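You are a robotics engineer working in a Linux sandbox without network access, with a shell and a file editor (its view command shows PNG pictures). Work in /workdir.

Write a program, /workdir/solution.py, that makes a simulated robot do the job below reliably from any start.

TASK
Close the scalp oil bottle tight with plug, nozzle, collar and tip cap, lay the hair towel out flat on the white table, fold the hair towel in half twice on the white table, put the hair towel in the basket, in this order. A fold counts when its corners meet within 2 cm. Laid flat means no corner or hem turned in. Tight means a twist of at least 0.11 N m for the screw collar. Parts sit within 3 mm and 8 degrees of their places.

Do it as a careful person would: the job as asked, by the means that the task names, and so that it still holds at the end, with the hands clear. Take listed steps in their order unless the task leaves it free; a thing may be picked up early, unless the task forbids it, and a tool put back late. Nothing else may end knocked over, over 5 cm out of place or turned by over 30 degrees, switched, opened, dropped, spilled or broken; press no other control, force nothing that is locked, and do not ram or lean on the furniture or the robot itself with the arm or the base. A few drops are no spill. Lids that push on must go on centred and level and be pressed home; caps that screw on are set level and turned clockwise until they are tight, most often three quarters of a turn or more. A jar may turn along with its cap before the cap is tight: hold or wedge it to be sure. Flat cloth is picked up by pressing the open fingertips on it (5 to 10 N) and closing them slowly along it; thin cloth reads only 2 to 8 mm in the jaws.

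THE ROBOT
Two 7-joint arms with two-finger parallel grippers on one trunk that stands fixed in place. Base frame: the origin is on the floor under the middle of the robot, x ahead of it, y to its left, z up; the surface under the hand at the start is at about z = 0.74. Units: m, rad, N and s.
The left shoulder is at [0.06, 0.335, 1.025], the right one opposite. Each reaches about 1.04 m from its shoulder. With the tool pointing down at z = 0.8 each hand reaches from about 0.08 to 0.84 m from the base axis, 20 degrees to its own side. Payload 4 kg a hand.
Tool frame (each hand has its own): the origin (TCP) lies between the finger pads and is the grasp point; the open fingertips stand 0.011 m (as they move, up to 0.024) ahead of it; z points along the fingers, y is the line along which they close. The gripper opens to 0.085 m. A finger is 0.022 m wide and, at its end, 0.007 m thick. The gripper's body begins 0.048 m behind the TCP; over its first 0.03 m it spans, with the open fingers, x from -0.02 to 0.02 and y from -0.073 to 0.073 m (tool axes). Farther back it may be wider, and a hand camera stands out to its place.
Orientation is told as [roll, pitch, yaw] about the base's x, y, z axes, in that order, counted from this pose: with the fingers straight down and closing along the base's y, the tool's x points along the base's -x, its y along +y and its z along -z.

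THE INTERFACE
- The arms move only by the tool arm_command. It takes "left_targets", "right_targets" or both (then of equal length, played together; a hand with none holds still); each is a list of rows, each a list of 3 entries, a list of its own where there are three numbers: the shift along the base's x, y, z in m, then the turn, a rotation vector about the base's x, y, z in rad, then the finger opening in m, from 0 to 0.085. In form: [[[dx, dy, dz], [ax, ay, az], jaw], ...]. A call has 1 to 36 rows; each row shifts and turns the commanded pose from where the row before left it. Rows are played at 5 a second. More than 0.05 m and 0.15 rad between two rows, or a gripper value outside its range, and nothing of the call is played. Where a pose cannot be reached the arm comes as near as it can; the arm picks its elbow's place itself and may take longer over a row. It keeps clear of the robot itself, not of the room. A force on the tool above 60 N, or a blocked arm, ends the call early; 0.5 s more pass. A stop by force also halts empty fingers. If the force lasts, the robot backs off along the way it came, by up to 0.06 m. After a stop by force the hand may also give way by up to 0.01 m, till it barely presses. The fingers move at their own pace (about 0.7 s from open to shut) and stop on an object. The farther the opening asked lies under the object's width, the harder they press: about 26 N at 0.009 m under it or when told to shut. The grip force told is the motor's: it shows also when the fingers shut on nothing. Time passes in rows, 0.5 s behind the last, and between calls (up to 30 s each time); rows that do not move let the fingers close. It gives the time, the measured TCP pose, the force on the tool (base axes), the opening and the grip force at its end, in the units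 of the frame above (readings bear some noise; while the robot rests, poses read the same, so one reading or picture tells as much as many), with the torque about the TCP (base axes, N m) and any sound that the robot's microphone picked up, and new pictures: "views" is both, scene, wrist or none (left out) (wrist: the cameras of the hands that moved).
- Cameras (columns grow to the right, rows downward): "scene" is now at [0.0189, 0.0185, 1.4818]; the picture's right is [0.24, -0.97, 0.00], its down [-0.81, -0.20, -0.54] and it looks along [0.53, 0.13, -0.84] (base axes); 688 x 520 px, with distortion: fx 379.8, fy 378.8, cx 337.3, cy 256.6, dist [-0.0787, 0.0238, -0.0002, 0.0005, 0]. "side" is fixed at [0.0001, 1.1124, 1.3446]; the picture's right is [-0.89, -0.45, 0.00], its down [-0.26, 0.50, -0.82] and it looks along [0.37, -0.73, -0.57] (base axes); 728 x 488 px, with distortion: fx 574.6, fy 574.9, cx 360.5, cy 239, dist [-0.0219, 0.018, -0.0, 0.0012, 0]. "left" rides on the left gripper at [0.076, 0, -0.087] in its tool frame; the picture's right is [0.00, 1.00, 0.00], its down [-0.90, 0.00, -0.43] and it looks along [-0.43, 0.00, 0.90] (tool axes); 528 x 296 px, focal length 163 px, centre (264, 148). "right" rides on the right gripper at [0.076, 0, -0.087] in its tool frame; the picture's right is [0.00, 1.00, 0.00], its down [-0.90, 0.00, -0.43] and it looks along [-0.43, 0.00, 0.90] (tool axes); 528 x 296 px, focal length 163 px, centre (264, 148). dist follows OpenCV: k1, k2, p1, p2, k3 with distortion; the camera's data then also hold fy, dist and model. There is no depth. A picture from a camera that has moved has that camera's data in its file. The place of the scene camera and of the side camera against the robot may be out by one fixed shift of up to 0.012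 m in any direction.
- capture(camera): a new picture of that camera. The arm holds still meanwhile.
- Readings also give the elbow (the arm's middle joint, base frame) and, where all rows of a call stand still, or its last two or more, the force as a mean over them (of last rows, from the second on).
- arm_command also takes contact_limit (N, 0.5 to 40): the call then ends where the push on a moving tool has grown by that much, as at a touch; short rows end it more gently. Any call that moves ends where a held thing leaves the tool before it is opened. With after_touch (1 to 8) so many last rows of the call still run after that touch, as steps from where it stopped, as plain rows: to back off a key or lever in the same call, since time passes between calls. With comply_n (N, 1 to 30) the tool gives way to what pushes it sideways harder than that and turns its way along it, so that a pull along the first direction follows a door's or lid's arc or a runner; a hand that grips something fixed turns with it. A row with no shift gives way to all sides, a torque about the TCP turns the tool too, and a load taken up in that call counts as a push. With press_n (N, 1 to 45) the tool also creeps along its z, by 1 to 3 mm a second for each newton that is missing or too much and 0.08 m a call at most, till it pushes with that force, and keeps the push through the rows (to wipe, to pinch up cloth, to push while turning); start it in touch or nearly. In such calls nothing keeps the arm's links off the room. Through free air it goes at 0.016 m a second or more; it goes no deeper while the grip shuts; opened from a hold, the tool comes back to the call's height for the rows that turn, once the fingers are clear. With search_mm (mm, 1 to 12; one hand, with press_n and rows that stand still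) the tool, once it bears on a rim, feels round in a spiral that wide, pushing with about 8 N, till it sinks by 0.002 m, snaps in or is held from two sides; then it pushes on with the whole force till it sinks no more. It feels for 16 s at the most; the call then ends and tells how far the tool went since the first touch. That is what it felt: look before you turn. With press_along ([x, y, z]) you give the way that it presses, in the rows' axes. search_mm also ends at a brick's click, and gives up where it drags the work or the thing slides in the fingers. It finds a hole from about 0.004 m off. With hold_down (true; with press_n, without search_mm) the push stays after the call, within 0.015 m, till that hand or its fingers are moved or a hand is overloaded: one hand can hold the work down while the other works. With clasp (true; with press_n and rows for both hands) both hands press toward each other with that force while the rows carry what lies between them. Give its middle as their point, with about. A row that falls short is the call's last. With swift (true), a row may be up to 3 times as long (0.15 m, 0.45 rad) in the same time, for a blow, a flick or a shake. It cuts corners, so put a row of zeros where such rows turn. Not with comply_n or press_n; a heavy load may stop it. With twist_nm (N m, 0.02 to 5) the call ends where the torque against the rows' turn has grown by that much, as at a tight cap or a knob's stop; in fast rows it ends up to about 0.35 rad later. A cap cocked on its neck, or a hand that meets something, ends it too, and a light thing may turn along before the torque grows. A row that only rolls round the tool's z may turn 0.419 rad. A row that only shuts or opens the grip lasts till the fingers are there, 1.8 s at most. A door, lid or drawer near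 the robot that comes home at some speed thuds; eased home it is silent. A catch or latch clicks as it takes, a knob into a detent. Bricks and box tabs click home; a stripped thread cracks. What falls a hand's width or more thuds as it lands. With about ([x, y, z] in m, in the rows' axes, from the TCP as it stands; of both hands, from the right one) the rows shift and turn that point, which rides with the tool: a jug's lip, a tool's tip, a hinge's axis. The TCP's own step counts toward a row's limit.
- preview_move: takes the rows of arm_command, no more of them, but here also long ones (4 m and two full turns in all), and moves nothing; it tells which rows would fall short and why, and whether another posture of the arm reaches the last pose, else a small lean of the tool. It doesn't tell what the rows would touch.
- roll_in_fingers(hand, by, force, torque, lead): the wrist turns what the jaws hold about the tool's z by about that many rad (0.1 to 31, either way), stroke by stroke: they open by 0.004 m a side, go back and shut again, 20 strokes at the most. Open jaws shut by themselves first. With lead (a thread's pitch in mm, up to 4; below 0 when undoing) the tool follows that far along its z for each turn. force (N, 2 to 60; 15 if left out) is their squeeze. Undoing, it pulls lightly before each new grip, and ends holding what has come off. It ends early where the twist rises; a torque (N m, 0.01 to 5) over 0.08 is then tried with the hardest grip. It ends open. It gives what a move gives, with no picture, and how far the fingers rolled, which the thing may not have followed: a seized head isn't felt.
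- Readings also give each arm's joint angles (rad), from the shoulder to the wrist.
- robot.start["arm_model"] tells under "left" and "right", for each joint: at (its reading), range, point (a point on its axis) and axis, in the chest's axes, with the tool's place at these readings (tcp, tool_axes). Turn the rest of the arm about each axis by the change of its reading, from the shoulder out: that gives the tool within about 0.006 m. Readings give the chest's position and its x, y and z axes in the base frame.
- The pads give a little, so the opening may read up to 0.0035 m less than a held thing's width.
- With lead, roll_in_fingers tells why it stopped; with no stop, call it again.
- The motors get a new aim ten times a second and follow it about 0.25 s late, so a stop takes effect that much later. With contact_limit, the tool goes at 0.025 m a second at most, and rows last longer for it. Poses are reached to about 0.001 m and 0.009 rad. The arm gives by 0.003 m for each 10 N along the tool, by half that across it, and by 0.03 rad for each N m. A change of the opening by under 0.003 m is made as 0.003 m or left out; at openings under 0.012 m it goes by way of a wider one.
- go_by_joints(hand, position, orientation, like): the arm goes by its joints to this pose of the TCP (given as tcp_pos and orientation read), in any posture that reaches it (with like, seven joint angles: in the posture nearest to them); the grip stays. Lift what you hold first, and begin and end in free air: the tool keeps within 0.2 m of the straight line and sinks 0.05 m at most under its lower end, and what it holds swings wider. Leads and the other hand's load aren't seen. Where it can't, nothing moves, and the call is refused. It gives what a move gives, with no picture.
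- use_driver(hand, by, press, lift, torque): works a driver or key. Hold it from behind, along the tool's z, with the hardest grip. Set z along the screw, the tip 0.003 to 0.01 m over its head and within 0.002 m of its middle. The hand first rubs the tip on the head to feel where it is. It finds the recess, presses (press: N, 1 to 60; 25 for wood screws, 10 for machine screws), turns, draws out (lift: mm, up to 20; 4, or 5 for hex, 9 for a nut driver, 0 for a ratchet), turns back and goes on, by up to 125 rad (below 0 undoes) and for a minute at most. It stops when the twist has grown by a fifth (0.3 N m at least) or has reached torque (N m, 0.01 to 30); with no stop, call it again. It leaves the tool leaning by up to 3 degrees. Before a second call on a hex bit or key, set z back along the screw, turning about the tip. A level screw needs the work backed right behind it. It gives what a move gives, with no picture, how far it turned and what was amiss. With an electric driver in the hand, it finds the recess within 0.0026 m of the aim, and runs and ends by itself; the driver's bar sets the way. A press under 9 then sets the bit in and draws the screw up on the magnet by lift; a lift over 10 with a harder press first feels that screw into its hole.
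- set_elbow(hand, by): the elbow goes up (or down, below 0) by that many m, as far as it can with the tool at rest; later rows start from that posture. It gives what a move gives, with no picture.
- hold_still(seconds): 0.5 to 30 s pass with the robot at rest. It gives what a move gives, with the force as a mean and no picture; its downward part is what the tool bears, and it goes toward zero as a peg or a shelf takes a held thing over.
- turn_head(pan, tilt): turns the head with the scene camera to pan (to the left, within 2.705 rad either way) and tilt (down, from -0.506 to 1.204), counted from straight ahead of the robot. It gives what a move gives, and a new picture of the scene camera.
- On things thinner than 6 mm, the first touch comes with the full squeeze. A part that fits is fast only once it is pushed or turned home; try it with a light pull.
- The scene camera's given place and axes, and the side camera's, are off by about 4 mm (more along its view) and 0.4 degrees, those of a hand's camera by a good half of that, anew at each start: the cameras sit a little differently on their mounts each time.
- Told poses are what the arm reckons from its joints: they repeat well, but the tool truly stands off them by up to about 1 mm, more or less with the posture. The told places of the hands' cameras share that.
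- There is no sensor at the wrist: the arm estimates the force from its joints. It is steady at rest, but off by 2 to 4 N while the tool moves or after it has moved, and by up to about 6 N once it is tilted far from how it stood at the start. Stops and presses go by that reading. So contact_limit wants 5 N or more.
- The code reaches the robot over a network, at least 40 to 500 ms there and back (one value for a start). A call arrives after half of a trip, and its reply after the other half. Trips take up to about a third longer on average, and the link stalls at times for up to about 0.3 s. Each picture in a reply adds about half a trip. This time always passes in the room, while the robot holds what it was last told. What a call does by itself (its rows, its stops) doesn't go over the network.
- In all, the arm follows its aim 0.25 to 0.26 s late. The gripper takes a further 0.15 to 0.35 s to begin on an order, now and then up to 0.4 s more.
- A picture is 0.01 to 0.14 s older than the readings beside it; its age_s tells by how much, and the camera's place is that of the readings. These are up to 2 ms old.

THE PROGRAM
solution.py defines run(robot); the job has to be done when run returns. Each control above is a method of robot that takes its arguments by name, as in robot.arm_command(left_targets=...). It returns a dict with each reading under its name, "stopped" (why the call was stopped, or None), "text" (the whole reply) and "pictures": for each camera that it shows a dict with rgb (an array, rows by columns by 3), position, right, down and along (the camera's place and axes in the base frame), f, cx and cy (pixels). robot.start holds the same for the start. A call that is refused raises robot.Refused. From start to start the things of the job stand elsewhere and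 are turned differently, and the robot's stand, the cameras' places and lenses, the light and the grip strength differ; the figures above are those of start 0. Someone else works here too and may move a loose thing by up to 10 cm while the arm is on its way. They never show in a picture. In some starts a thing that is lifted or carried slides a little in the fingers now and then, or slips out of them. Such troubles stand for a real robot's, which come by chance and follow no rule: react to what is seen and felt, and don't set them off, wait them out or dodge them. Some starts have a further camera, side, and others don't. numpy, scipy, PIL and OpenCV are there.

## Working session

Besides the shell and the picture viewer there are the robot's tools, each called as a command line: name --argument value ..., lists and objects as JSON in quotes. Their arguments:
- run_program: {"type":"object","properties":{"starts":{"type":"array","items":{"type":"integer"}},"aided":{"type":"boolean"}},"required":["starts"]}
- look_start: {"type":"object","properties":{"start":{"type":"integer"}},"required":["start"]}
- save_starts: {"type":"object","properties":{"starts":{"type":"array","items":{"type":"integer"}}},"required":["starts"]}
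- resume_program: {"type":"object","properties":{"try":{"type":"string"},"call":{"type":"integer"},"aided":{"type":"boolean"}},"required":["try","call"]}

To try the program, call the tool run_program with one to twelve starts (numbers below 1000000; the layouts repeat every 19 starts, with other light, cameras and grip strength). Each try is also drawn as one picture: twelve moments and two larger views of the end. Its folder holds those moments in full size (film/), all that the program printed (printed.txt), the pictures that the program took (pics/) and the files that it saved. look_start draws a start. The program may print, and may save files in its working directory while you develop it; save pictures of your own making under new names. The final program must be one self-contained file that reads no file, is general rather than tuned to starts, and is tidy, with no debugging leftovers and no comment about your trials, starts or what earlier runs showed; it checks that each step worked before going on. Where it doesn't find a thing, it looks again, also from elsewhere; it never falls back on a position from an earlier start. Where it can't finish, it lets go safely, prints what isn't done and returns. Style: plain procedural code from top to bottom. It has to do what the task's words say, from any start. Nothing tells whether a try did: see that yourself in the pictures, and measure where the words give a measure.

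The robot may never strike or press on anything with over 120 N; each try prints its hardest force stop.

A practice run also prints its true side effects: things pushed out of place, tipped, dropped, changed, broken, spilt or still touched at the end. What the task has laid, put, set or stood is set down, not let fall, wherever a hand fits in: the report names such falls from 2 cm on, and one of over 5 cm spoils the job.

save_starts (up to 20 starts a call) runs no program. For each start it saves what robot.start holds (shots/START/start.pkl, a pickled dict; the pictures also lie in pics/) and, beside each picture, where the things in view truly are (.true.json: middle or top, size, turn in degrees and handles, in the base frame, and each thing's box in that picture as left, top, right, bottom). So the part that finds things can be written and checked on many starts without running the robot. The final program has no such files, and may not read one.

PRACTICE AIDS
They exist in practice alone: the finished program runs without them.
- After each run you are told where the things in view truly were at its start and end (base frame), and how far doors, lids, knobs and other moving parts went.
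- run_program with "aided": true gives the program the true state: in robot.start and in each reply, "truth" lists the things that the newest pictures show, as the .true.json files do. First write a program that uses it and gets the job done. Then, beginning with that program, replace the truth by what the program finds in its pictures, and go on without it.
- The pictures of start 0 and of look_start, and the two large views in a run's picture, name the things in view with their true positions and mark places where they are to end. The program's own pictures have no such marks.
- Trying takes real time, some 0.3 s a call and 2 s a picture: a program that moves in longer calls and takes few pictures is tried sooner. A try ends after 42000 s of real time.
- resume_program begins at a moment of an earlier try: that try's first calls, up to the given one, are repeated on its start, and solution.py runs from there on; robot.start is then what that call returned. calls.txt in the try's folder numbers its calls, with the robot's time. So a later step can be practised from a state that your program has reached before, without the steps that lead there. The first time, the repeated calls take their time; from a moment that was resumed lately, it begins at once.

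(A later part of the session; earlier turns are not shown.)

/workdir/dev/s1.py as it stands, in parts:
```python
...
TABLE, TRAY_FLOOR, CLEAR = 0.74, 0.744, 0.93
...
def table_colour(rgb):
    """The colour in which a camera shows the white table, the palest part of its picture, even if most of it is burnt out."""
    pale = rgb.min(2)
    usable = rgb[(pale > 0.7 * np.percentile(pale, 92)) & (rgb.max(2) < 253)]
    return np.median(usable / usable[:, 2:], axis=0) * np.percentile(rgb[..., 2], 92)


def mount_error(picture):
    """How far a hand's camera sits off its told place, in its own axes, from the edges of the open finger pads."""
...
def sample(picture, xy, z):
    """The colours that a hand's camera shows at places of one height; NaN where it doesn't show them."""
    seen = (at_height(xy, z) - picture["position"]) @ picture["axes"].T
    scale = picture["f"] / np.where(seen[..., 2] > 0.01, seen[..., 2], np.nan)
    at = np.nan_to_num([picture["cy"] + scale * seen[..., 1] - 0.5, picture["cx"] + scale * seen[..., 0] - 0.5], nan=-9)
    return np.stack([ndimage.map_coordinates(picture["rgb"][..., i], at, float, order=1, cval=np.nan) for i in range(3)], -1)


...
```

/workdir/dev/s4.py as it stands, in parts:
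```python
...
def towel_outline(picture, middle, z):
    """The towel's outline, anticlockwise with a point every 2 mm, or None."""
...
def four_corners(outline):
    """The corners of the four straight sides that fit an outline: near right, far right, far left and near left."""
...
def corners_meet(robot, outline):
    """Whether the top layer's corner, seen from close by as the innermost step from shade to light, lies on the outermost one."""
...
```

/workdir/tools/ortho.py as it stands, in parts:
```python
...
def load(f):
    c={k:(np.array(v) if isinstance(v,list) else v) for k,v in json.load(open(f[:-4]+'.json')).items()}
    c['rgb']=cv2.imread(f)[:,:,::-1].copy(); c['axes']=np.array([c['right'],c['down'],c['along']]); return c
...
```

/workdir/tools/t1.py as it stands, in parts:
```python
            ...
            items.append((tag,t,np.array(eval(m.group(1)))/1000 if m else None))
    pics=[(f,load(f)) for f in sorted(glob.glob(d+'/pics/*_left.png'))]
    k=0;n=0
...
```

```bash
cd /workdir && sed -i "s/and float(L\[k\].split()\[-1\])<0.03//" tools/t46.py && python3 tools/t46.py 057 058 059 065 066 | cut -c1-230
```

```text
057 100 2103 f1 L [-1, 6, 5] R [1, 12, 2] | f2 [[-1, 7], [0, 13], [7, -3]] 17 L3-L4 [-7, 16, -4] seen [7.5, 22.5] | bk ([[0, 11], [6, 17], [-5, 2]], 19)
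057 101 2103 f1 L [-1, 12, 5] R [0, 15, 4] | f2 [[-1, 12], [7, 7], [4, 2]] 12 L3-L4 [3, 5, -13] seen [1.0, 12.5] | bk False
057 102 2103 f1 L [-4, 10, 5] R [-1, 12, 5] | f2 [[-3, 9], [-3, 8], [2, -8]] 18 L3-L4 [-5, 16, -8] seen [5.0, 20.5] | bk ([[-9, 12], [-6, 13], [-5, -6]], 19)
057 103 1230 f1 L [-1, 7, 4] R [1, 16, 14] | f2 [[-1, 8], [0, 18], [-1, 10]] 18 L3-L4 [1, 8, -16] seen [0.0, 4.0] | bk ([[5, 10], [10, 20], [9, 13]], 22)
057 104 2103 f1 L [-7, 5, 5] R [-1, 12, 4] | f2 [[-7, 5], [-2, 7], [-4, -14]] 21 L3-L4 [2, 21, -7] seen [0.0, 21.5] | bk ([[2, 6], [10, 9], [4, -11]], 21)
057 105 2103 f1 L [2, 14, 5] R [-4, 16, -1] | f2 [[2, 14], [0, 10], [6, 6]] 14 L3-L4 [-6, 4, -6] seen [1.0, 10.0] | bk False
057 106 2103 f1 L [-2, 16, 3] R [-5, 18, 3] | f2 [[-2, 16], [0, 9], [13, 4]] 19 L3-L4 [-13, 5, -8] seen [12.0, 15.0] | bk False
057 107 2103 f1 L [-1, 13, 5] R [0, 12, 4] | f2 [[-2, 14], [3, 17], [6, 10]] 17 L3-L4 [-3, 7, -12] seen [3.0, 6.0] | bk ([[5, 12], [13, 16], [11, 10]], 21)
057 108 2103 f1 L [2, 15, 7] R [-3, 17, 1] | f2 [[2, 15], [6, 11], [4, 8]] 15 L3-L4 [2, 3, -5] seen [1.0, 7.0] | bk ([[2, 16], [8, 18], [9, 11]], 20)
057 109 2103 f1 L [-2, 11, 6] R [-1, 15, 2] | f2 [[-1, 12], [-1, 8], [-2, -2]] 14 L3-L4 [1, 10, -10] seen [-0.0, 12.5] | bk False
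057 110 2103 f1 L [1, 12, 4] R [0, 14, 3] | f2 [[2, 12], [7, 13], [9, -2]] 16 L3-L4 [-2, 15, -9] seen [7.5, 19.5] | bk False
057 99 2103 f1 L [-2, 10, 6] R [-2, 15, 2] | f2 [[-2, 11], [3, 5], [2, -3]] 15 L3-L4 [1, 8, -10] seen [1.0, 12.5] | bk False
058 111 2103 f1 L [-4, 12, 5] R [-3, 13, 2] | f2 [[-3, 10], [-4, 5], [-7, -8]] 18 L3-L4 [3, 13, -4] seen [0.0, 19.5] | bk ([[10, 11], [11, 9], [2, -9]], 22)
058 112 1203 f1 L [1, -18, 0] R [-7, 23, -1] | f2 [[-1, -18], [1, -5], [8, -4]] 18 L3-L4 [-7, -1, -14] seen [4.0, 5.5] | bk ([[-7, -20], [1, -1], [-3, -1]], 21)
058 113 2103 f1 L [-3, 14, 5] R [-4, 13, 2] | f2 [[-3, 14], [-4, 13], [3, -4]] 19 L3-L4 [-7, 17, -7] seen [11.0, 21.0] | bk ([[4, 12], [4, 12], [2, -4]], 16)
058 114 2103 f1 L [-3, 11, 9] R [-5, 14, -1] | f2 [[-1, 11], [-2, 11], [9, -6]] 20 L3-L4 [-11, 17, -5] seen [12.0, 22.0] | bk ([[-2, 14], [-1, 15], [1, -5]], 20)
058 115 2103 f1 L [-4, 17, 5] R [-5, 16, -1] | f2 [[-4, 16], [-7, 8], [-1, 0]] 16 L3-L4 [-6, 8, -5] seen [8.0, 17.5] | bk ([[-4, 15], [-6, 6], [-4, -5]], 20)
058 116 2103 f1 L [-1, 10, 5] R [0, 15, 3] | f2 [[-2, 11], [-2, 7], [1, 0]] 11 L3-L4 [-3, 7, -11] seen [-0.0, 9.5] | bk ([[2, 13], [-1, 9], [-2, -2]], 16)
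058 117 2103 f1 L [-3, 15, 5] R [-5, 15, 1] | f2 [[-3, 14], [-2, 10], [2, -1]] 16 L3-L4 [-4, 11, -6] seen [1.5, 17.0] | bk ([[4, 14], [6, 11], [5, -4]], 18)
058 118 2103 f1 L [-2, 10, 6] R [-2, 14, 2] | f2 [[-1, 12], [-4, 15], [-1, 13]] 16 L3-L4 [-3, 2, -8] seen [2.0, 3.5] | bk ([[-2, 12], [-6, 13], [-8, 10]], 14)
058 119 2103 f1 L [-2, 12, 5] R [-4, 13, -1] | f2 [[-1, 10], [-1, 9], [7, 3]] 11 L3-L4 [-8, 6, -6] seen [7.0, 13.5] | bk ([[9, 13], [9, 15], [8, 4]], 17)
058 120 2103 f1 L [-6, 8, 5] R [7, 11, 0] | f2 [[-6, 8], [-1, 10], [3, -8]] 18 L3-L4 [-4, 18, -6] seen [8.5, 21.5] | bk ([[-2, 8], [5, 14], [3, -6]], 20)
058 121 2103 f1 L [-1, 12, 4] R [-4, 14, -1] | f2 [[-2, 13], [-1, 10], [9, -2]] 19 L3-L4 [-10, 12, -6] seen [13.0, 18.5] | bk ([[-4, 11], [-4, 12], [-4, -3]], 15)
058 122 2103 f1 L [-5, 14, 3] R [-6, 14, -1] | f2 [[-4, 14], [-4, 6], [9, 1]] 18 L3-L4 [-13, 5, -5] seen [12.0, 18.0] | bk ([[2, 15], [3, 9], [4, -1]], 16)
059 123 2103 f1 L [1, 13, 13] R [-8, 16, -3] | f2 [[-1, 14], [-2, 26], [10, 25]] 27 L3-L4 [-12, 1, -5] seen [8.0, 3.0] | bk ([[5, 14], [5, 21], [5, 17]], 22)
059 124 2103 f1 L [-2, 13, 3] R [-4, 17, -1] | f2 [[-2, 12], [-3, 10], [3, 6]] 12 L3-L4 [-6, 4, -6] seen [1.5, 12.0] | bk ([[9, 11], [7, 12], [5, 3]], 14)
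059 125 2103 f1 L [-6, 11, 7] R [-6, 10, -2] | f2 [[-6, 12], [-9, 13], [-2, 5]] 16 L3-L4 [-7, 8, -6] seen [5.0, 8.0] | bk False
059 126 2103 f1 L [-4, 9, 5] R [-1, 11, 3] | f2 [[-3, 9], [-5, 8], [1, -9]] 18 L3-L4 [-6, 17, -5] seen [8.5, 22.0] | bk ([[-4, 9], [-4, 7], [-8, -12]], 21)
059 127 2103 f1 L [-1, 13, 4] R [-4, 15, 0] | f2 [[-2, 13], [0, 19], [10, 11]] 19 L3-L4 [-10, 8, -7] seen [9.0, 7.0] | bk ([[-1, 12], [3, 16], [4, 10]], 16)
059 128 2103 f1 L [-3, 11, 5] R [-1, 13, 2] | f2 [[-3, 11], [-1, 18], [3, 10]] 18 L3-L4 [-4, 8, -6] seen [2.5, 10.5] | bk ([[5, 12], [9, 22], [5, 10]], 24)
059 129 2103 f1 L [2, 12, 4] R [-6, 12, -1] | f2 [[-1, 11], [-10, 26], [8, -48]] 76 L3-L4 [-18, 74, -25] seen None | bk False
059 130 2103 f1 L [-2, 12, 8] R [0, 14, 3] | f2 [[-2, 13], [-2, 15], [5, 7]] 15 L3-L4 [-7, 8, -8] seen [9.0, 10.5] | bk ([[3, 15], [4, 12], [2, 4]], 15)
059 131 2103 f1 L [-1, 11, 5] R [-4, 15, 3] | f2 [[-1, 11], [-2, 18], [2, 10]] 18 L3-L4 [-4, 8, -11] seen [1.0, 8.5] | bk ([[-1, 11], [-2, 21], [-6, 8]], 21)
059 132 2103 f1 L [-2, 13, 14] R [-2, 16, 1] | f2 [[-2, 16], [-2, 15], [3, 7]] 16 L3-L4 [-5, 8, -5] seen [4.0, 18.0] | bk ([[8, 11], [6, 12], [4, 2]], 14)
059 133 2103 f1 L [-4, 7, 5] R [1, 9, 4] | f2 [[-4, 8], [-2, 24], [-5, 6]] 24 L3-L4 [3, 18, -8] seen [0.0, 17.0] | bk ([[-30, 14], [-30, 28], [-35, 7]], 41)
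059 134 2103 f1 L [-5, 11, 4] R [1, 14, 3] | f2 [[-5, 11], [-3, 10], [-2, -6]] 17 L3-L4 [-1, 16, -7] seen [2.5, 22.0] | bk ([[5, 12], [5, 14], [1, -5]], 19)
065 147 2103 f1 L [-2, 10, 5] R [-1, 13, 3] | f2 [[-1, 10], [-2, 11], [5, -5]] 17 L3-L4 [-7, 16, -7] seen [7.0, 20.5] | bk ([[6, 8], [-1, 7], [0, -10]], 19)
065 148 2103 f1 L [-1, 11, 5] R [-3, 14, 2] | f2 [[0, 11], [-6, 6], [-2, -4]] 15 L3-L4 [-4, 10, -11] seen [0.0, 12.5] | bk ([[2, 14], [0, 11], [2, -3]], 17)
065 149 2103 f1 L [-3, 10, 6] R [-2, 15, 4] | f2 [[-2, 10], [0, 4], [-4, -11]] 21 L3-L4 [4, 15, -12] seen [0.0, 19.0] | bk ([[0, 11], [2, 8], [-1, -14]], 25)
065 149 1230 f1 L [0, 11, 5] R [-2, 16, 5] | f2 [[0, 10], [-1, 9], [5, -10]] 21 L3-L4 [-6, 19, -1] seen [12.0, 21.0] | bk ([[0, 10], [-1, 9], [5, -10]], 21)
065 150 2103 f1 L [-4, 10, 5] R [-4, 14, 1] | f2 [[-5, 10], [-4, 9], [0, -1]] 12 L3-L4 [-4, 10, -7] seen [1.0, 14.5] | bk ([[3, 13], [1, 13], [-1, -2]], 16)
065 151 2103 f1 L [-4, 13, 3] R [-2, 13, 4] | f2 [[-4, 13], [-4, 3], [-8, -8]] 21 L3-L4 [4, 11, -10] seen [0.0, 19.5] | bk ([[5, 15], [4, 3], [1, -9]], 24)
065 152 2103 f1 L [3, 17, 3] R [0, 17, 4] | f2 [[1, 15], [1, 10], [8, 2]] 15 L3-L4 [-7, 8, -6] seen [7.5, 18.0] | bk ([[4, 14], [3, 11], [1, -3]], 17)
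065 156 2103 f1 L [-2, 15, 4] R [0, 15, 3] | f2 [[-1, 15], [-2, 10], [-2, 1]] 15 L3-L4 [0, 9, -10] seen [-0.0, 10.5] | bk ([[5, 15], [6, 10], [4, 0]], 16)
065 158 2103 f1 L [-3, 8, 5] R [-6, 13, -2] | f2 [[-3, 9], [-3, 6], [10, -4]] 18 L3-L4 [-13, 10, -5] seen [12.0, 17.5] | bk ([[0, 6], [0, 0], [-2, -15]], 21)
065 158 2103 f1 L [-3, 13, 3] R [-1, 14, 6] | f2 [[-3, 13], [-4, 12], [1, 10]] 13 L3-L4 [-5, 2, -5] seen [2.0, 4.5] | bk ([[-3, 13], [-4, 12], [1, 10]], 13)
065 160 2103 f1 L [-4, 13, 7] R [1, 13, 5] | f2 [[-4, 13], [-2, 12], [2, -2]] 16 L3-L4 [-4, 14, -8] seen [2.5, 19.0] | bk ([[-7, 15], [-5, 14], [-3, -5]], 20)
065 160 2103 f1 L [-2, 11, 4] R [-3, 14, 3] | f2 [[-2, 12], [-1, 9], [6, -8]] 22 L3-L4 [-7, 17, -6] seen [10.0, 21.5] | bk False
065 173 2103 f1 L [0, 11, 4] R [-4, 15, 4] | f2 [[-1, 11], [-3, 5], [6, -7]] 19 L3-L4 [-9, 12, -10] seen [9.5, 20.5] | bk ([[2, 9], [0, 4], [3, -12]], 21)
065 176 2103 f1 L [0, 13, 6] R [-2, 17, 4] | f2 [[0, 13], [5, 21], [10, 5]] 22 L3-L4 [-5, 16, -3] seen [11.5, 20.0] | bk ([[5, 12], [4, 19], [3, 3]], 19)
065 183 2103 f1 L [-1, 10, 4] R [0, 13, 3] | f2 [[-2, 10], [2, 13], [7, 5]] 13 L3-L4 [-5, 8, -6] seen [4.0, 8.5] | bk ([[3, 12], [6, 14], [4, 0]], 15)
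066 161 2103 f1 L [-4, 11, 7] R [-2, 13, 5] | f2 [[-3, 11], [-3, 7], [0, -4]] 15 L3-L4 [-3, 11, -12] seen [1.0, 14.0] | bk ([[-2, 11], [-3, 7], [-1, -4]], 15)
066 162 2103 f1 L [-3, 9, 5] R [1, 14, 2] | f2 [[-4, 9], [-8, 4], [-6, -4]] 13 L3-L4 [-2, 8, -5] seen [-0.0, 10.5] | bk ([[-2, 9], [-6, 5], [-7, -4]], 14)
066 164 0321 f1 L [1, 10, 5] R [-3, 13, 6] | f2 [[1, 8], [-4, 5], [-2, -14]] 22 L3-L4 [-2, 19, -16] seen [0.0, 19.5] | bk ([[2, 7], [-2, 5], [-7, -14]], 23)
066 165 2103 f1 L [-3, 12, 6] R [-3, 14, 3] | f2 [[-4, 10], [-4, 5], [-3, -3]] 13 L3-L4 [-1, 8, -8] seen [-0.0, 13.0] | bk ([[-1, 9], [-2, 5], [-4, -7]], 16)
066 171 2103 f1 L [-4, 14, 3] R [-2, 15, 4] | f2 [[-5, 13], [-3, 8], [-6, -7]] 20 L3-L4 [3, 15, -9] seen [-0.0, 18.0] | bk ([[-1, 14], [0, 8], [-5, -7]], 21)
066 174 2103 f1 L [1, 15, 3] R [-4, 16, -1] | f2 [[0, 15], [-2, 11], [7, 0]] 17 L3-L4 [-9, 11, -6] seen [9.0, 16.5] | bk ([[2, 15], [-1, 12], [1, -3]], 18)
066 175 2103 f1 L [-3, 12, 7] R [-3, 13, 2] | f2 [[-2, 12], [-4, 10], [1, -7]] 19 L3-L4 [-5, 17, -6] seen [7.5, 21.0] | bk ([[-1, 12], [-3, 11], [-2, -5]], 17)
066 177 2103 f1 L [-4, 9, 5] R [0, 13, 5] | f2 [[-3, 9], [-7, 7], [7, -8]] 21 L3-L4 [-14, 15, -7] seen [13.0, 21.0] | bk ([[-2, 10], [-6, 8], [-2, -8]], 18)
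066 178 2103 f1 L [-4, 8, 5] R [3, 12, 3] | f2 [[-3, 8], [-3, 6], [5, -6]] 16 L3-L4 [-8, 12, -6] seen [8.5, 18.0] | bk ([[-3, 8], [-4, 7], [-4, -6]], 14)
066 185 2103 f1 L [0, 13, 5] R [-7, 15, -1] | f2 [[-1, 13], [-6, 6], [6, -1]] 16 L3-L4 [-12, 7, -5] seen [11.5, 19.0] | bk False
066 192 2103 f1 L [3, 6, 8] R [1, 13, 4] | f2 [[2, 7], [-2, 1], [-6, -13]] 22 L3-L4 [4, 14, -8] seen [-0.0, 14.0] | bk ([[3, 8], [-2, 2], [-7, -9]], 20)
066 195 2103 f1 L [-3, 8, 5] R [7, 13, 2] | f2 [[-2, 8], [1, 5], [0, -3]] 11 L3-L4 [1, 8, -11] seen [-0.0, 6.5] | bk ([[-1, 9], [2, 6], [-1, 0]], 9)
f1Lx f1Ly f1Rx f1Ry 21x 21y 34x 34y 32x 32y
[-2.05 10.89 -1.97 14.18 -2.05 10.94 -4.42 10.63  0.26 -1.  ]
[2.15 4.51 2.87 2.07 1.95 4.45 4.7  5.07 2.79 5.29]
[[ 1.   -0.01 -0.18  0.55  0.92 -0.01 -0.08 -0.31 -0.1   0.07]
 [-0.01  1.   -0.08 -0.16  0.05  0.98 -0.08  0.01 -0.09 -0.47]
 [-0.18 -0.08  1.   -0.41 -0.11 -0.07  0.46  0.32  0.33  0.06]
 [ 0.55 -0.16 -0.41  1.    0.44 -0.18 -0.14 -0.52  0.06 -0.02]
 [ 0.92  0.05 -0.11  0.44  1.    0.06 -0.05 -0.2  -0.15 -0.  ]
 [-0.01  0.98 -0.07 -0.18  0.06  1.   -0.09 -0.02 -0.07 -0.41]
 [-0.08 -0.08  0.46 -0.14 -0.05 -0.09  1.    0.15  0.32 -0.07]
 [-0.31  0.01  0.32 -0.52 -0.2  -0.02  0.15  1.    0.01 -0.02]
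 [-0.1  -0.09  0.33  0.06 -0.15 -0.07  0.32  0.01  1.    0.26]
 [ 0.07 -0.47  0.06 -0.02 -0.   -0.41 -0.07 -0.02  0.26  1.  ]]
```

```bash
cd /workdir && ls -lt tools | head -8; ls -lt v | head -5; ls runs/067_start212/pics | tail -8; cat runs/067_start212/printed.txt; ls runs/066_start161 | head -30; ls runs/066_start161/pics | wc -l; df -h . | tail -1; nproc
```

```text
total 280
-rw-r--r-- 1 agent agent  1719 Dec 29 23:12 t46.py
-rw-r--r-- 1 agent agent  2120 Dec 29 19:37 t45.py
-rw-r--r-- 1 agent agent  2660 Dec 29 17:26 smoke.py
-rw-r--r-- 1 agent agent  1334 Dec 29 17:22 t44.py
-rw-r--r-- 1 agent agent  1463 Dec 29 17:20 t43.py
-rw-r--r-- 1 agent agent   633 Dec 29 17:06 t42.py
-rw-r--r-- 1 agent agent   171 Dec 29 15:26 sub.py
total 14204
-rw-r--r-- 1 agent agent    4160 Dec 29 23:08 fold2.npy
-rw-r--r-- 1 agent agent 1372010 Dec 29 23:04 a.png
-rw-r--r-- 1 agent agent 2331533 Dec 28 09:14 b2.png
-rw-r--r-- 1 agent agent 2564806 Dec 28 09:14 b1.png
189_right.json
189_right.png
193_right.json
193_right.png
200_left.json
200_left.png
200_right.json
200_right.png
The job is done.
calls.txt
film
film.png
log.txt
look01.png
look02.png
look03.png
look04.png
look05.png
look06.png
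look07.png
look08.png
look09.png
pics
printed.txt
solution.py
118
/dev/vda        252G  3.7G   78G   5% /
2
```

```bash
cd /workdir && cat > tools/t47.py <<'EOF'
# what-if on the logged layer corners: fold-1 shift d1, fold-2 aim dy, fold-1 right x offset d34
import re,sys,glob,numpy as np
T=[];B=[]
cs=lambda s: np.array(eval(re.findall(r'\[\[.*?\]\]',s)[0]))
for r in sys.argv[1:]:
  for d in sorted(glob.glob('/workdir/runs/%s_start*'%r)):
    try: L=open(d+'/log.txt').read().split('\n')
    except OSError: continue
    for i,l in enumerate(L):
        if not l.startswith('FOLD2'): continue
        isl=lambda x: re.match(r'\s+look \d+ \S+ \[\[',x)
        c=cs(next(x for x in L[i::-1] if isl(x))); order=np.argsort(c[:,2],kind='stable'); c=c[order]
        rel=(c-c[0])[:,:2]
        if rel[1,1]<0 or np.abs(rel).max()>35: continue
        T.append(rel)
        k=next((k for k in range(i,len(L)) if 'in basket? ' in L[k] and 'False' not in L[k]),None)
        nxt=next((k for k in range(i+1,len(L)) if L[k].startswith('FOLD1')),len(L))
        if k and k<nxt:
            b=cs(next(x for x in L[k::-1] if isl(x)))[order]; b=(b-b[0])[:,:2]
            if np.abs(b).max()<29 and (b!=rel).any(): B.append((rel,b))
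T=np.array(T,float);B=np.array(B,float)
np.set_printoptions(precision=1,suppress=True,linewidth=200)
print(len(T),T.mean(0).tolist(),T.std(0).round(1).tolist()); D=B[:,1]-B[:,0]; print(len(B),D.mean(0).round(1).tolist(),D.std(0).round(1).tolist())
rng=np.random.default_rng(0)
def rate(C,d1,dy,d34,dx):
    c=np.repeat(C,40,0)+rng.normal(0,1.0,(len(C)*40,4,2))
    c[:,1,1]+=d1; c[:,3,1]+=d1; c[:,2:,1]+=dy; c[:,3,0]-=d34; c[:,2:,0]+=dx
    return (np.linalg.norm(c[:,:,None]-c[:,None],axis=3).max((1,2))>20).mean()
for d34 in (0,2,4):
  for d1 in (0,2,3,4,5,6):
    print(d34,d1,' '.join('dy%d %.2f/%.2f'%(dy,rate(T,d1,dy,d34,d34/2),rate(B[:,1],d1,dy,d34/2,0)) for dy in (-2,0,1,2,3,4,6)))
EOF
python3 tools/t47.py 057 058 059 065 066; python3 tools/t47.py 065 066 | head -8
```

```text
61 [[0.0, 0.0], [-2.0655737704918034, 11.40983606557377], [-1.8360655737704918, 10.180327868852459], [2.540983606557377, -0.639344262295082]] [[0.0, 0.0], [2.0, 2.5], [3.2, 5.0], [5.0, 7.5]]
49 [[0.0, 0.0], [3.7, 0.3], [3.9, 1.0], [-2.0, -1.2]] [[0.0, 0.0], [4.0, 1.8], [4.3, 2.8], [5.6, 3.1]]
0 0 dy-2 0.33/0.42 dy0 0.24/0.35 dy1 0.20/0.32 dy2 0.19/0.31 dy3 0.19/0.32 dy4 0.21/0.32 dy6 0.26/0.40
0 2 dy-2 0.32/0.39 dy0 0.21/0.32 dy1 0.18/0.28 dy2 0.15/0.28 dy3 0.16/0.26 dy4 0.19/0.27 dy6 0.23/0.36
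0 3 dy-2 0.33/0.41 dy0 0.22/0.34 dy1 0.19/0.29 dy2 0.16/0.28 dy3 0.18/0.27 dy4 0.18/0.28 dy6 0.24/0.37
0 4 dy-2 0.35/0.43 dy0 0.26/0.36 dy1 0.22/0.33 dy2 0.20/0.32 dy3 0.21/0.32 dy4 0.22/0.33 dy6 0.28/0.40
0 5 dy-2 0.42/0.48 dy0 0.30/0.42 dy1 0.27/0.40 dy2 0.27/0.38 dy3 0.26/0.40 dy4 0.27/0.39 dy6 0.32/0.46
0 6 dy-2 0.48/0.55 dy0 0.38/0.51 dy1 0.37/0.48 dy2 0.34/0.48 dy3 0.34/0.47 dy4 0.34/0.49 dy6 0.40/0.52
2 0 dy-2 0.30/0.44 dy0 0.20/0.37 dy1 0.18/0.34 dy2 0.17/0.34 dy3 0.18/0.32 dy4 0.19/0.34 dy6 0.25/0.41
2 2 dy-2 0.31/0.41 dy0 0.20/0.32 dy1 0.17/0.30 dy2 0.16/0.28 dy3 0.16/0.28 dy4 0.17/0.27 dy6 0.24/0.37
2 3 dy-2 0.30/0.42 dy0 0.21/0.34 dy1 0.18/0.31 dy2 0.17/0.30 dy3 0.18/0.27 dy4 0.18/0.29 dy6 0.24/0.38
2 4 dy-2 0.34/0.43 dy0 0.24/0.36 dy1 0.21/0.33 dy2 0.20/0.33 dy3 0.20/0.32 dy4 0.21/0.34 dy6 0.27/0.40
2 5 dy-2 0.40/0.49 dy0 0.30/0.43 dy1 0.28/0.41 dy2 0.26/0.40 dy3 0.26/0.40 dy4 0.28/0.39 dy6 0.32/0.46
2 6 dy-2 0.45/0.56 dy0 0.37/0.50 dy1 0.35/0.50 dy2 0.34/0.49 dy3 0.34/0.49 dy4 0.36/0.48 dy6 0.39/0.53
4 0 dy-2 0.28/0.44 dy0 0.19/0.38 dy1 0.17/0.35 dy2 0.17/0.36 dy3 0.16/0.34 dy4 0.19/0.35 dy6 0.25/0.41
4 2 dy-2 0.29/0.42 dy0 0.19/0.35 dy1 0.16/0.32 dy2 0.16/0.30 dy3 0.17/0.28 dy4 0.18/0.29 dy6 0.24/0.38
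4 3 dy-2 0.29/0.42 dy0 0.21/0.35 dy1 0.18/0.33 dy2 0.17/0.30 dy3 0.18/0.29 dy4 0.20/0.31 dy6 0.25/0.38
4 4 dy-2 0.33/0.45 dy0 0.24/0.38 dy1 0.21/0.35 dy2 0.21/0.33 dy3 0.21/0.33 dy4 0.22/0.34 dy6 0.27/0.41
4 5 dy-2 0.39/0.49 dy0 0.29/0.45 dy1 0.26/0.42 dy2 0.28/0.41 dy3 0.27/0.40 dy4 0.28/0.40 dy6 0.32/0.46
4 6 dy-2 0.45/0.56 dy0 0.38/0.52 dy1 0.35/0.51 dy2 0.34/0.49 dy3 0.35/0.48 dy4 0.35/0.50 dy6 0.38/0.53
27 [[0.0, 0.0], [-1.8888888888888888, 11.037037037037036], [-2.5555555555555554, 7.962962962962963], [1.7407407407407407, -3.962962962962963]] [[0.0, 0.0], [1.9, 2.2], [2.7, 3.9], [5.2, 5.5]]
23 [[0.0, 0.0], [2.9, 0.3], [2.2, 0.5], [-2.5, -1.7]] [[0.0, 0.0], [2.7, 1.5], [2.6, 2.3], [4.9, 3.2]]
0 0 dy-2 0.41/0.47 dy0 0.30/0.31 dy1 0.24/0.26 dy2 0.17/0.22 dy3 0.14/0.20 dy4 0.10/0.16 dy6 0.12/0.19
0 2 dy-2 0.39/0.46 dy0 0.28/0.31 dy1 0.22/0.27 dy2 0.14/0.21 dy3 0.09/0.17 dy4 0.07/0.15 dy6 0.08/0.17
0 3 dy-2 0.42/0.48 dy0 0.28/0.33 dy1 0.21/0.28 dy2 0.14/0.23 dy3 0.10/0.19 dy4 0.07/0.17 dy6 0.07/0.17
0 4 dy-2 0.42/0.49 dy0 0.30/0.37 dy1 0.24/0.31 dy2 0.15/0.26 dy3 0.11/0.24 dy4 0.08/0.21 dy6 0.11/0.20
0 5 dy-2 0.46/0.52 dy0 0.37/0.40 dy1 0.29/0.37 dy2 0.20/0.35 dy3 0.16/0.30 dy4 0.15/0.27 dy6 0.17/0.26
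0 6 dy-2 0.52/0.55 dy0 0.39/0.47 dy1 0.34/0.44 dy2 0.28/0.39 dy3 0.22/0.36 dy4 0.23/0.33 dy6 0.22/0.34
```

```bash
cd /workdir && cat tools/t44.py; cat tools/t42.py; cat runs/067_start212/calls.txt | tail -24; cat runs/067_start212/pics/189_right.json; ls runs/067_start212/pics | tail -24 | tr '\n' ' '; sed -n 70,224p dev/s1.py
```

```text
# basket finder with the towel inside
import sys,glob,json,pickle,numpy as np,os
sys.path.insert(0,'/workdir/tools'); from ortho import load
exec(open('/workdir/dev/s1.py').read()); out=[]; log=lambda *a:out.append(a)
exec(open('/workdir/dev/s4.py').read())
def pic(d,f):
    hand=f[-9:-4].strip('_')
    p0=load(d+'/pics/000_%s.png'%hand); white=table_colour(p0['rgb']); mount=mount_error(p0)
    p=load(f)
    p['rgb']=200*np.minimum(p['rgb']/white,255/white.max()); p['axes']=np.array([p['right'],p['down'],p['along']]); p['position']=p['position']+mount@p['axes']
    return p
if __name__=='__main__':
  for d in sorted(glob.glob('runs/%s_start*'%sys.argv[1])):
    res=[]
    for f in sorted(glob.glob(d+'/pics/*_right.png'))[1:]:
        j=json.load(open(f[:-3]+'json'))
        if 1.15<j['position'][2]<1.175 and len(res)<3:
            p=pic(d,f); m=np.array(j['position'][:2])-[.116,0]
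            r=[]
            for t in (DISHES['basket']['tones'],[(4.3,6),(-1.5,.1),(-.25,.08)]):
                b=find_dish(p,dict(DISHES['basket'],tones=t),m,.6); r.append((b and (b[0]*1000).round().astype(int).tolist(),b and round(float(b[1]),2),float(out[-1][-1])))
            res.append(r); 
            o=towel_outline(p,m,TABLE+.02)
            print(d[-3:],f[-13:-10],r,np.round(tones(sample(p,o.mean(0)[None],TABLE+.02))[0],2))
import re,sys,glob
for d in sorted(glob.glob('/workdir/runs/%s_start*'%sys.argv[1])):
    print('==',d[-3:],open(d+'/printed.txt').read()[:-80].strip())
    last=None
    for l in open(d+'/log.txt'):
        if l.startswith(('SHORT','STOP')) and 'changed by as much' not in l: print(l[:250].strip())
        m=re.match(r'call (\S+) .* R (\[.*?\]) (\[.*?\]) elbow (\[.*?\])',l)
        if m:
            j=eval(m[3])
            if last is not None and max(abs(a-b) for a,b in zip(j,last))>.1 and float(m[1])>12: print(m[1],[round(v,2) for v in eval(m[2])],[round(v,2) for v in j],[round(v,2) for v in eval(m[4])])
            last=j
143 451.3 s arm_command
144 452.9 s arm_command
145 456.6 s arm_command
146 462.4 s arm_command
147 464.2 s arm_command
148 469.9 s arm_command
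149 471.1 s arm_command
150 473.9 s arm_command
151 478.1 s arm_command
152 482.2 s arm_command
153 483.8 s arm_command
154 489.2 s arm_command
155 491.3 s arm_command
156 495.4 s arm_command
157 499.8 s arm_command
158 501.2 s arm_command
159 507.6 s arm_command
160 508.6 s arm_command
161 514.9 s arm_command
162 516.6 s arm_command
163 522.5 s arm_command
164 524.9 s arm_command
165 526.4 s arm_command
166 529.8 s arm_command
{"position": [0.3819, 0.2979, 0.935], "right": [0.877, -0.4168, 0.2394], "down": [-0.4805, -0.7735, 0.4134], "along": [0.0129, -0.4775, -0.8786], "f": 163.0, "cx": 264.0, "cy": 148.0, "age_s": 0.114}180_right.json 180_right.png 181_left.json 181_left.png 181_right.json 181_right.png 186_left.json 186_left.png 186_right.json 186_right.png 187_left.json 187_left.png 188_left.json 188_left.png 188_right.json 188_right.png 189_right.json 189_right.png 193_right.json 193_right.png 200_left.json 200_left.png 200_right.json 200_right.png 
def rot(vector):
    return Rotation.from_rotvec(vector).as_matrix()


def unit(vector):
    return np.asarray(vector, float) / (np.linalg.norm(vector) + 1e-12)


def heading(vector):
    return float(np.arctan2(vector[1], vector[0]))


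def toward(angle):
    return np.array([np.cos(angle), np.sin(angle)])


def across(vector):
    return np.array([-vector[1], vector[0]])


def spun(vector, angle):
    return rot([0, 0, angle])[:2, :2] @ vector


def nearest_turn(angle, wanted, period=2 * np.pi):
    return angle + period * np.round((wanted - angle) / period)


def least_gap(points, others):
    return np.linalg.norm(np.reshape(points, (-1, 1, 2)) - np.reshape(others, (-1, 2)), axis=2).min(initial=1.0)


def at_height(xy, z):
    return np.concatenate([xy, np.full((*xy.shape[:-1], 1), z)], -1)


def grid(middle, size, cell=CELL, turn=0.0):
    steps = np.arange(-size / 2, size / 2, cell)
    return middle + steps[:, None, None] * toward(turn) + steps[:, None] * across(toward(turn))


# Pictures

def table_colour(rgb):
    """The colour in which a camera shows the white table, the palest part of its picture, even if most of it is burnt out."""
    pale = rgb.min(2)
    usable = rgb[(pale > 0.7 * np.percentile(pale, 92)) & (rgb.max(2) < 253)]
    return np.median(usable / usable[:, 2:], axis=0) * np.percentile(rgb[..., 2], 92)


def mount_error(picture):
    """How far a hand's camera sits off its told place, in its own axes, from the edges of the open finger pads."""
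    tip, root, near, far, inner, middle, outer = 0.0098, -0.0246, 0.0098, -0.0095, 0.0423, 0.0454, 0.0506
    edges = np.array([[(near, inner, tip), (near, outer, tip)], [(near, middle, root), (near, outer, root)],
                      [(near, middle, tip), (near, middle, root)], [(near, outer, tip), (near, outer, root)],
                      [(far, inner, tip), (far, inner, root)], [(near, inner, tip), (far, inner, tip)]])
    edges = (np.concatenate([edges, edges * [1, -1, 1]]) - LENS) @ LENS_AXES.T
    points = edges[:, :1] + np.linspace(0.15, 0.85, 12)[:, None] * (edges[:, 1:] - edges[:, :1])
    light = np.sqrt(picture["rgb"].mean(2) + 4.0)
    slopes = [ndimage.gaussian_filter(light, 1.0, order=order) for order in ((0, 1), (1, 0))]

    def misfit(error):
        seen = points - error
        at = picture["f"] * seen[..., :2] / seen[..., 2:] + [picture["cx"] - 0.5, picture["cy"] - 0.5]
        slope = np.stack([ndimage.map_coordinates(part, [at[..., 1], at[..., 0]], order=1).mean(1) for part in slopes], 1)
        along = at[:, -1] - at[:, 0]
        steep = np.abs(slope[:, 0] * along[:, 1] - slope[:, 1] * along[:, 0]) / np.linalg.norm(along, axis=1)
        return -np.sum(np.log(steep + 0.15))

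    steps = np.arange(-0.006, 0.0061, 0.001)
    return refined(misfit, np.array(min(itertools.product(steps, steps, 1.5 * steps), key=misfit)))


def refined(misfit, first):
    simplex = first + 0.0006 * np.eye(len(first) + 1, len(first))
    return optimize.minimize(misfit, first, method="Nelder-Mead", options={"initial_simplex": simplex, "xatol": 2e-5}).x


def sample(picture, xy, z):
    """The colours that a hand's camera shows at places of one height; NaN where it doesn't show them."""
    seen = (at_height(xy, z) - picture["position"]) @ picture["axes"].T
    scale = picture["f"] / np.where(seen[..., 2] > 0.01, seen[..., 2], np.nan)
    at = np.nan_to_num([picture["cy"] + scale * seen[..., 1] - 0.5, picture["cx"] + scale * seen[..., 0] - 0.5], nan=-9)
    return np.stack([ndimage.map_coordinates(picture["rgb"][..., i], at, float, order=1, cval=np.nan) for i in range(3)], -1)


def tones(rgb):
    """Lightness, redness and blueness, as logarithms."""
    red, green, blue = np.moveaxis(np.log(rgb + 12.0), -1, 0)
    return np.stack([green, red - green, blue - green], -1)


def within(tone, limits):
    low, high = np.transpose(limits)
    return ((low < tone) & (tone < high)).all(-1)


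def front_edge(picture, behind):
    """The x of the table's front edge: the farthest long step from dark to white before a place. Or None."""
    xy = grid(behind - [0.15, 0], 0.5)
    light = np.nan_to_num(sample(picture, xy, TABLE)[..., 2] / 200, nan=2)
    step = np.median((light[6:] - light[:-6]) * (np.abs(light[6:] - 1) < 0.4), axis=1)
    steep = xy[3:-3, 0, 0][step > max(0.15, 0.5 * step.max())]
    return steep[steep > steep[-1] - 0.02].mean() if len(steep) else None


def find_dish(picture, dish, middle, size):
    """The middle and heading of the tray or the basket: a rectangle that is yellower than what lies round it. Or None."""
    cell, best, found = 0.004, 0.42, None
    half = np.round(np.array(dish["sides"]) / 2 / cell).astype(int)
    for turn in np.radians(np.arange(-90, 90, 2)):
        xy = grid(middle, size, cell, turn)
        tone = tones(sample(picture, xy, dish["rim"]))
        floor = ndimage.uniform_filter(1.0 * within(tone, dish["tones"]), 2 * half - 6)
        blue, sides = ndimage.gaussian_filter(tone[..., 2], 1.2), []
        for axis, way in itertools.product((0, 1), (1, -1)):
            step = np.nan_to_num(np.roll(blue, -2 * way, axis) - np.roll(blue, 2 * way, axis))
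            side = ndimage.uniform_filter1d(np.tanh(step / dish["step"]), 2 * half[1 - axis] - 10, 1 - axis)
            sides.append(np.roll(side, -way * half[axis], axis).clip(0))
        score = floor * np.sqrt(np.mean(sides, 0) * np.sort(sides, 0)[1])
        if score.max() > best:
            best, found = score.max(), (xy[np.unravel_index(score.argmax(), score.shape)], turn)
    log("   dish", dish["sides"], found, round(best, 2))
    return found


def find_round(picture, thing, foot, middle, size):
    """The place of the bottle or a part: a disc of its size and colour, with other colours on all sides. Or None."""
    z, radius = thing["disc"]
    xy, offsets = grid(middle, size, 0.001), grid(np.zeros(2), 0.07, 0.001)
    before_fingers = dict(picture, rgb=picture["rgb"][:round(picture["cy"] + 0.08 * picture["f"])])
    tone = tones(sample(before_fingers, xy, foot + z))
    own, apart = 1.0 * within(tone, thing["tones"]), np.linalg.norm(offsets, axis=2)
    disc, ring = apart < radius, (apart > radius + 0.003) & (apart < radius + 0.012)
    sides = [ring & (offsets @ way > 0.7 * apart) for way in toward(np.arange(8) * np.pi / 4).T]
    like_it = np.max([cv2.filter2D(own + np.isnan(tone[..., 0]), -1, side / side.sum()) for side in sides], 0)
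    score = cv2.filter2D(own, -1, disc / disc.sum()) - like_it
    log("   round", thing["width"], round(score.max(), 2), xy[np.unravel_index(score.argmax(), score.shape)].round(4))
    return xy[np.unravel_index(score.argmax(), score.shape)] if score.max() > 0.4 else None


def round_middle(picture, thing, foot, near):
    """The middle of a round thing seen from straight above, and the share of its edges that run round it."""
    z, radius = thing["ring"]
    rings = np.arange(0.45 * radius, radius + 0.003, 0.0005)[:, None, None] * toward(np.arange(48) * np.pi / 24).T

    def edges(xy):
        return np.nan_to_num(np.diff(tones(sample(picture, xy + rings, foot + z)), axis=0)) * [0.5, 1, 1]

    def blur(xy):
        return -np.sum(edges(xy).mean(axis=1) ** 2)

    best = refined(blur, min(grid(near, 0.012, 0.0015).reshape(-1, 2), key=blur))
    return best, -blur(best) / (np.sum((edges(best) ** 2).mean(axis=1)) + 1e-9)
```

```bash
cd /workdir && cat > tools/t48.py <<'EOF'
# close-up of the corner after fold 2: stagger estimate and rectified picture
import sys,glob,json,numpy as np,os,re
sys.path.insert(0,'/workdir/tools'); from ortho import load
exec(open('/workdir/dev/s1.py').read()); out=[]; log=lambda *a:out.append(a); corners=log
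exec(open('/workdir/dev/s4.py').read())
def pic(d,f):
    hand=f[-9:-4].strip('_')
    p0=load(d+'/pics/000_%s.png'%hand); white=table_colour(p0['rgb']); mount=mount_error(p0)
    p=load(f)
    p['rgb']=200*np.minimum(p['rgb']/white,255/white.max()); p['axes']=np.array([p['right'],p['down'],p['along']]); p['position']=p['position']+mount@p['axes']
    return p
def closeups(d):
    fs=sorted(glob.glob(d+'/pics/*_left.png')); J=[json.load(open(f[:-3]+'json')) for f in fs]
    for i in range(1,len(fs)):
        if abs(J[i]['position'][2]-.92)<.003 and abs(J[i-1]['position'][2]-1.067)<.02:
            a,b=pic(d,fs[i-1]),pic(d,fs[i])
            o=towel_outline(a,b['position'][:2]+[.1,-.07],TABLE+.012)
            if o is not None: yield o,b
if __name__=='__main__':
  ims=[]
  for r in sys.argv[1:]:
   for d in sorted(glob.glob('/workdir/runs/%s_start*'%r)):
    for o,b in closeups(d):
        look_down=lambda *a:b
        corners_meet(None,o); print(d[-12:],out[-1])
        c=four_corners(o)[3]; s=np.arange(-.02,.06,.00033)
        im=np.nan_to_num(sample(b,np.stack(np.meshgrid(c[0]+s[::-1],c[1]-s,indexing='ij'),-1),TABLE+.018)).clip(0,255).astype(np.uint8)[...,::-1].copy()
        cv2.putText(im,d[-3:]+out[-1][0][7:],(2,12),0,.4,(0,0,255)); ims.append(im)
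  ims+=[0*ims[0]]*(-len(ims)%6)
  cv2.imwrite('/workdir/v/a.png',np.vstack([np.hstack(ims[i:i+6]) for i in range(0,len(ims),6)]))
EOF
time python3 tools/t48.py 067 066
```

```text
067_start212 ('STAGGER [0.0, 16.0]',)
067_start213 ('STAGGER [1.5, 18.5]',)
067_start214 ('STAGGER [4.0, 12.0]',)
067_start215 ('STAGGER [-0.0, 16.0]',)
067_start216 ('STAGGER [-0.0, 14.5]',)
067_start217 ('STAGGER [6.5, 21.0]',)
067_start218 ('STAGGER [0.0, 18.0]',)
067_start219 ('STAGGER [0.0, 17.5]',)
067_start221 ('STAGGER [-0.0, 11.0]',)
067_start222 ('STAGGER [3.0, 15.5]',)
067_start223 ('STAGGER [11.0, 22.5]',)
066_start161 ('STAGGER [1.0, 14.0]',)
066_start162 ('STAGGER [-0.0, 10.5]',)
066_start164 ('STAGGER [0.0, 19.5]',)
066_start165 ('STAGGER [-0.0, 13.0]',)
066_start171 ('STAGGER [-0.0, 18.0]',)
066_start174 ('STAGGER [9.0, 16.0]',)
066_start175 ('STAGGER [7.5, 21.5]',)
066_start177 ('STAGGER [13.5, 21.0]',)
066_start178 ('STAGGER [8.5, 18.0]',)
066_start185 ('STAGGER [11.5, 18.5]',)
066_start192 ('STAGGER [0.0, 14.0]',)
066_start195 ('STAGGER [0.0, 6.5]',)
real	0m10.028s
user	0m8.822s
sys	0m0.346s
```

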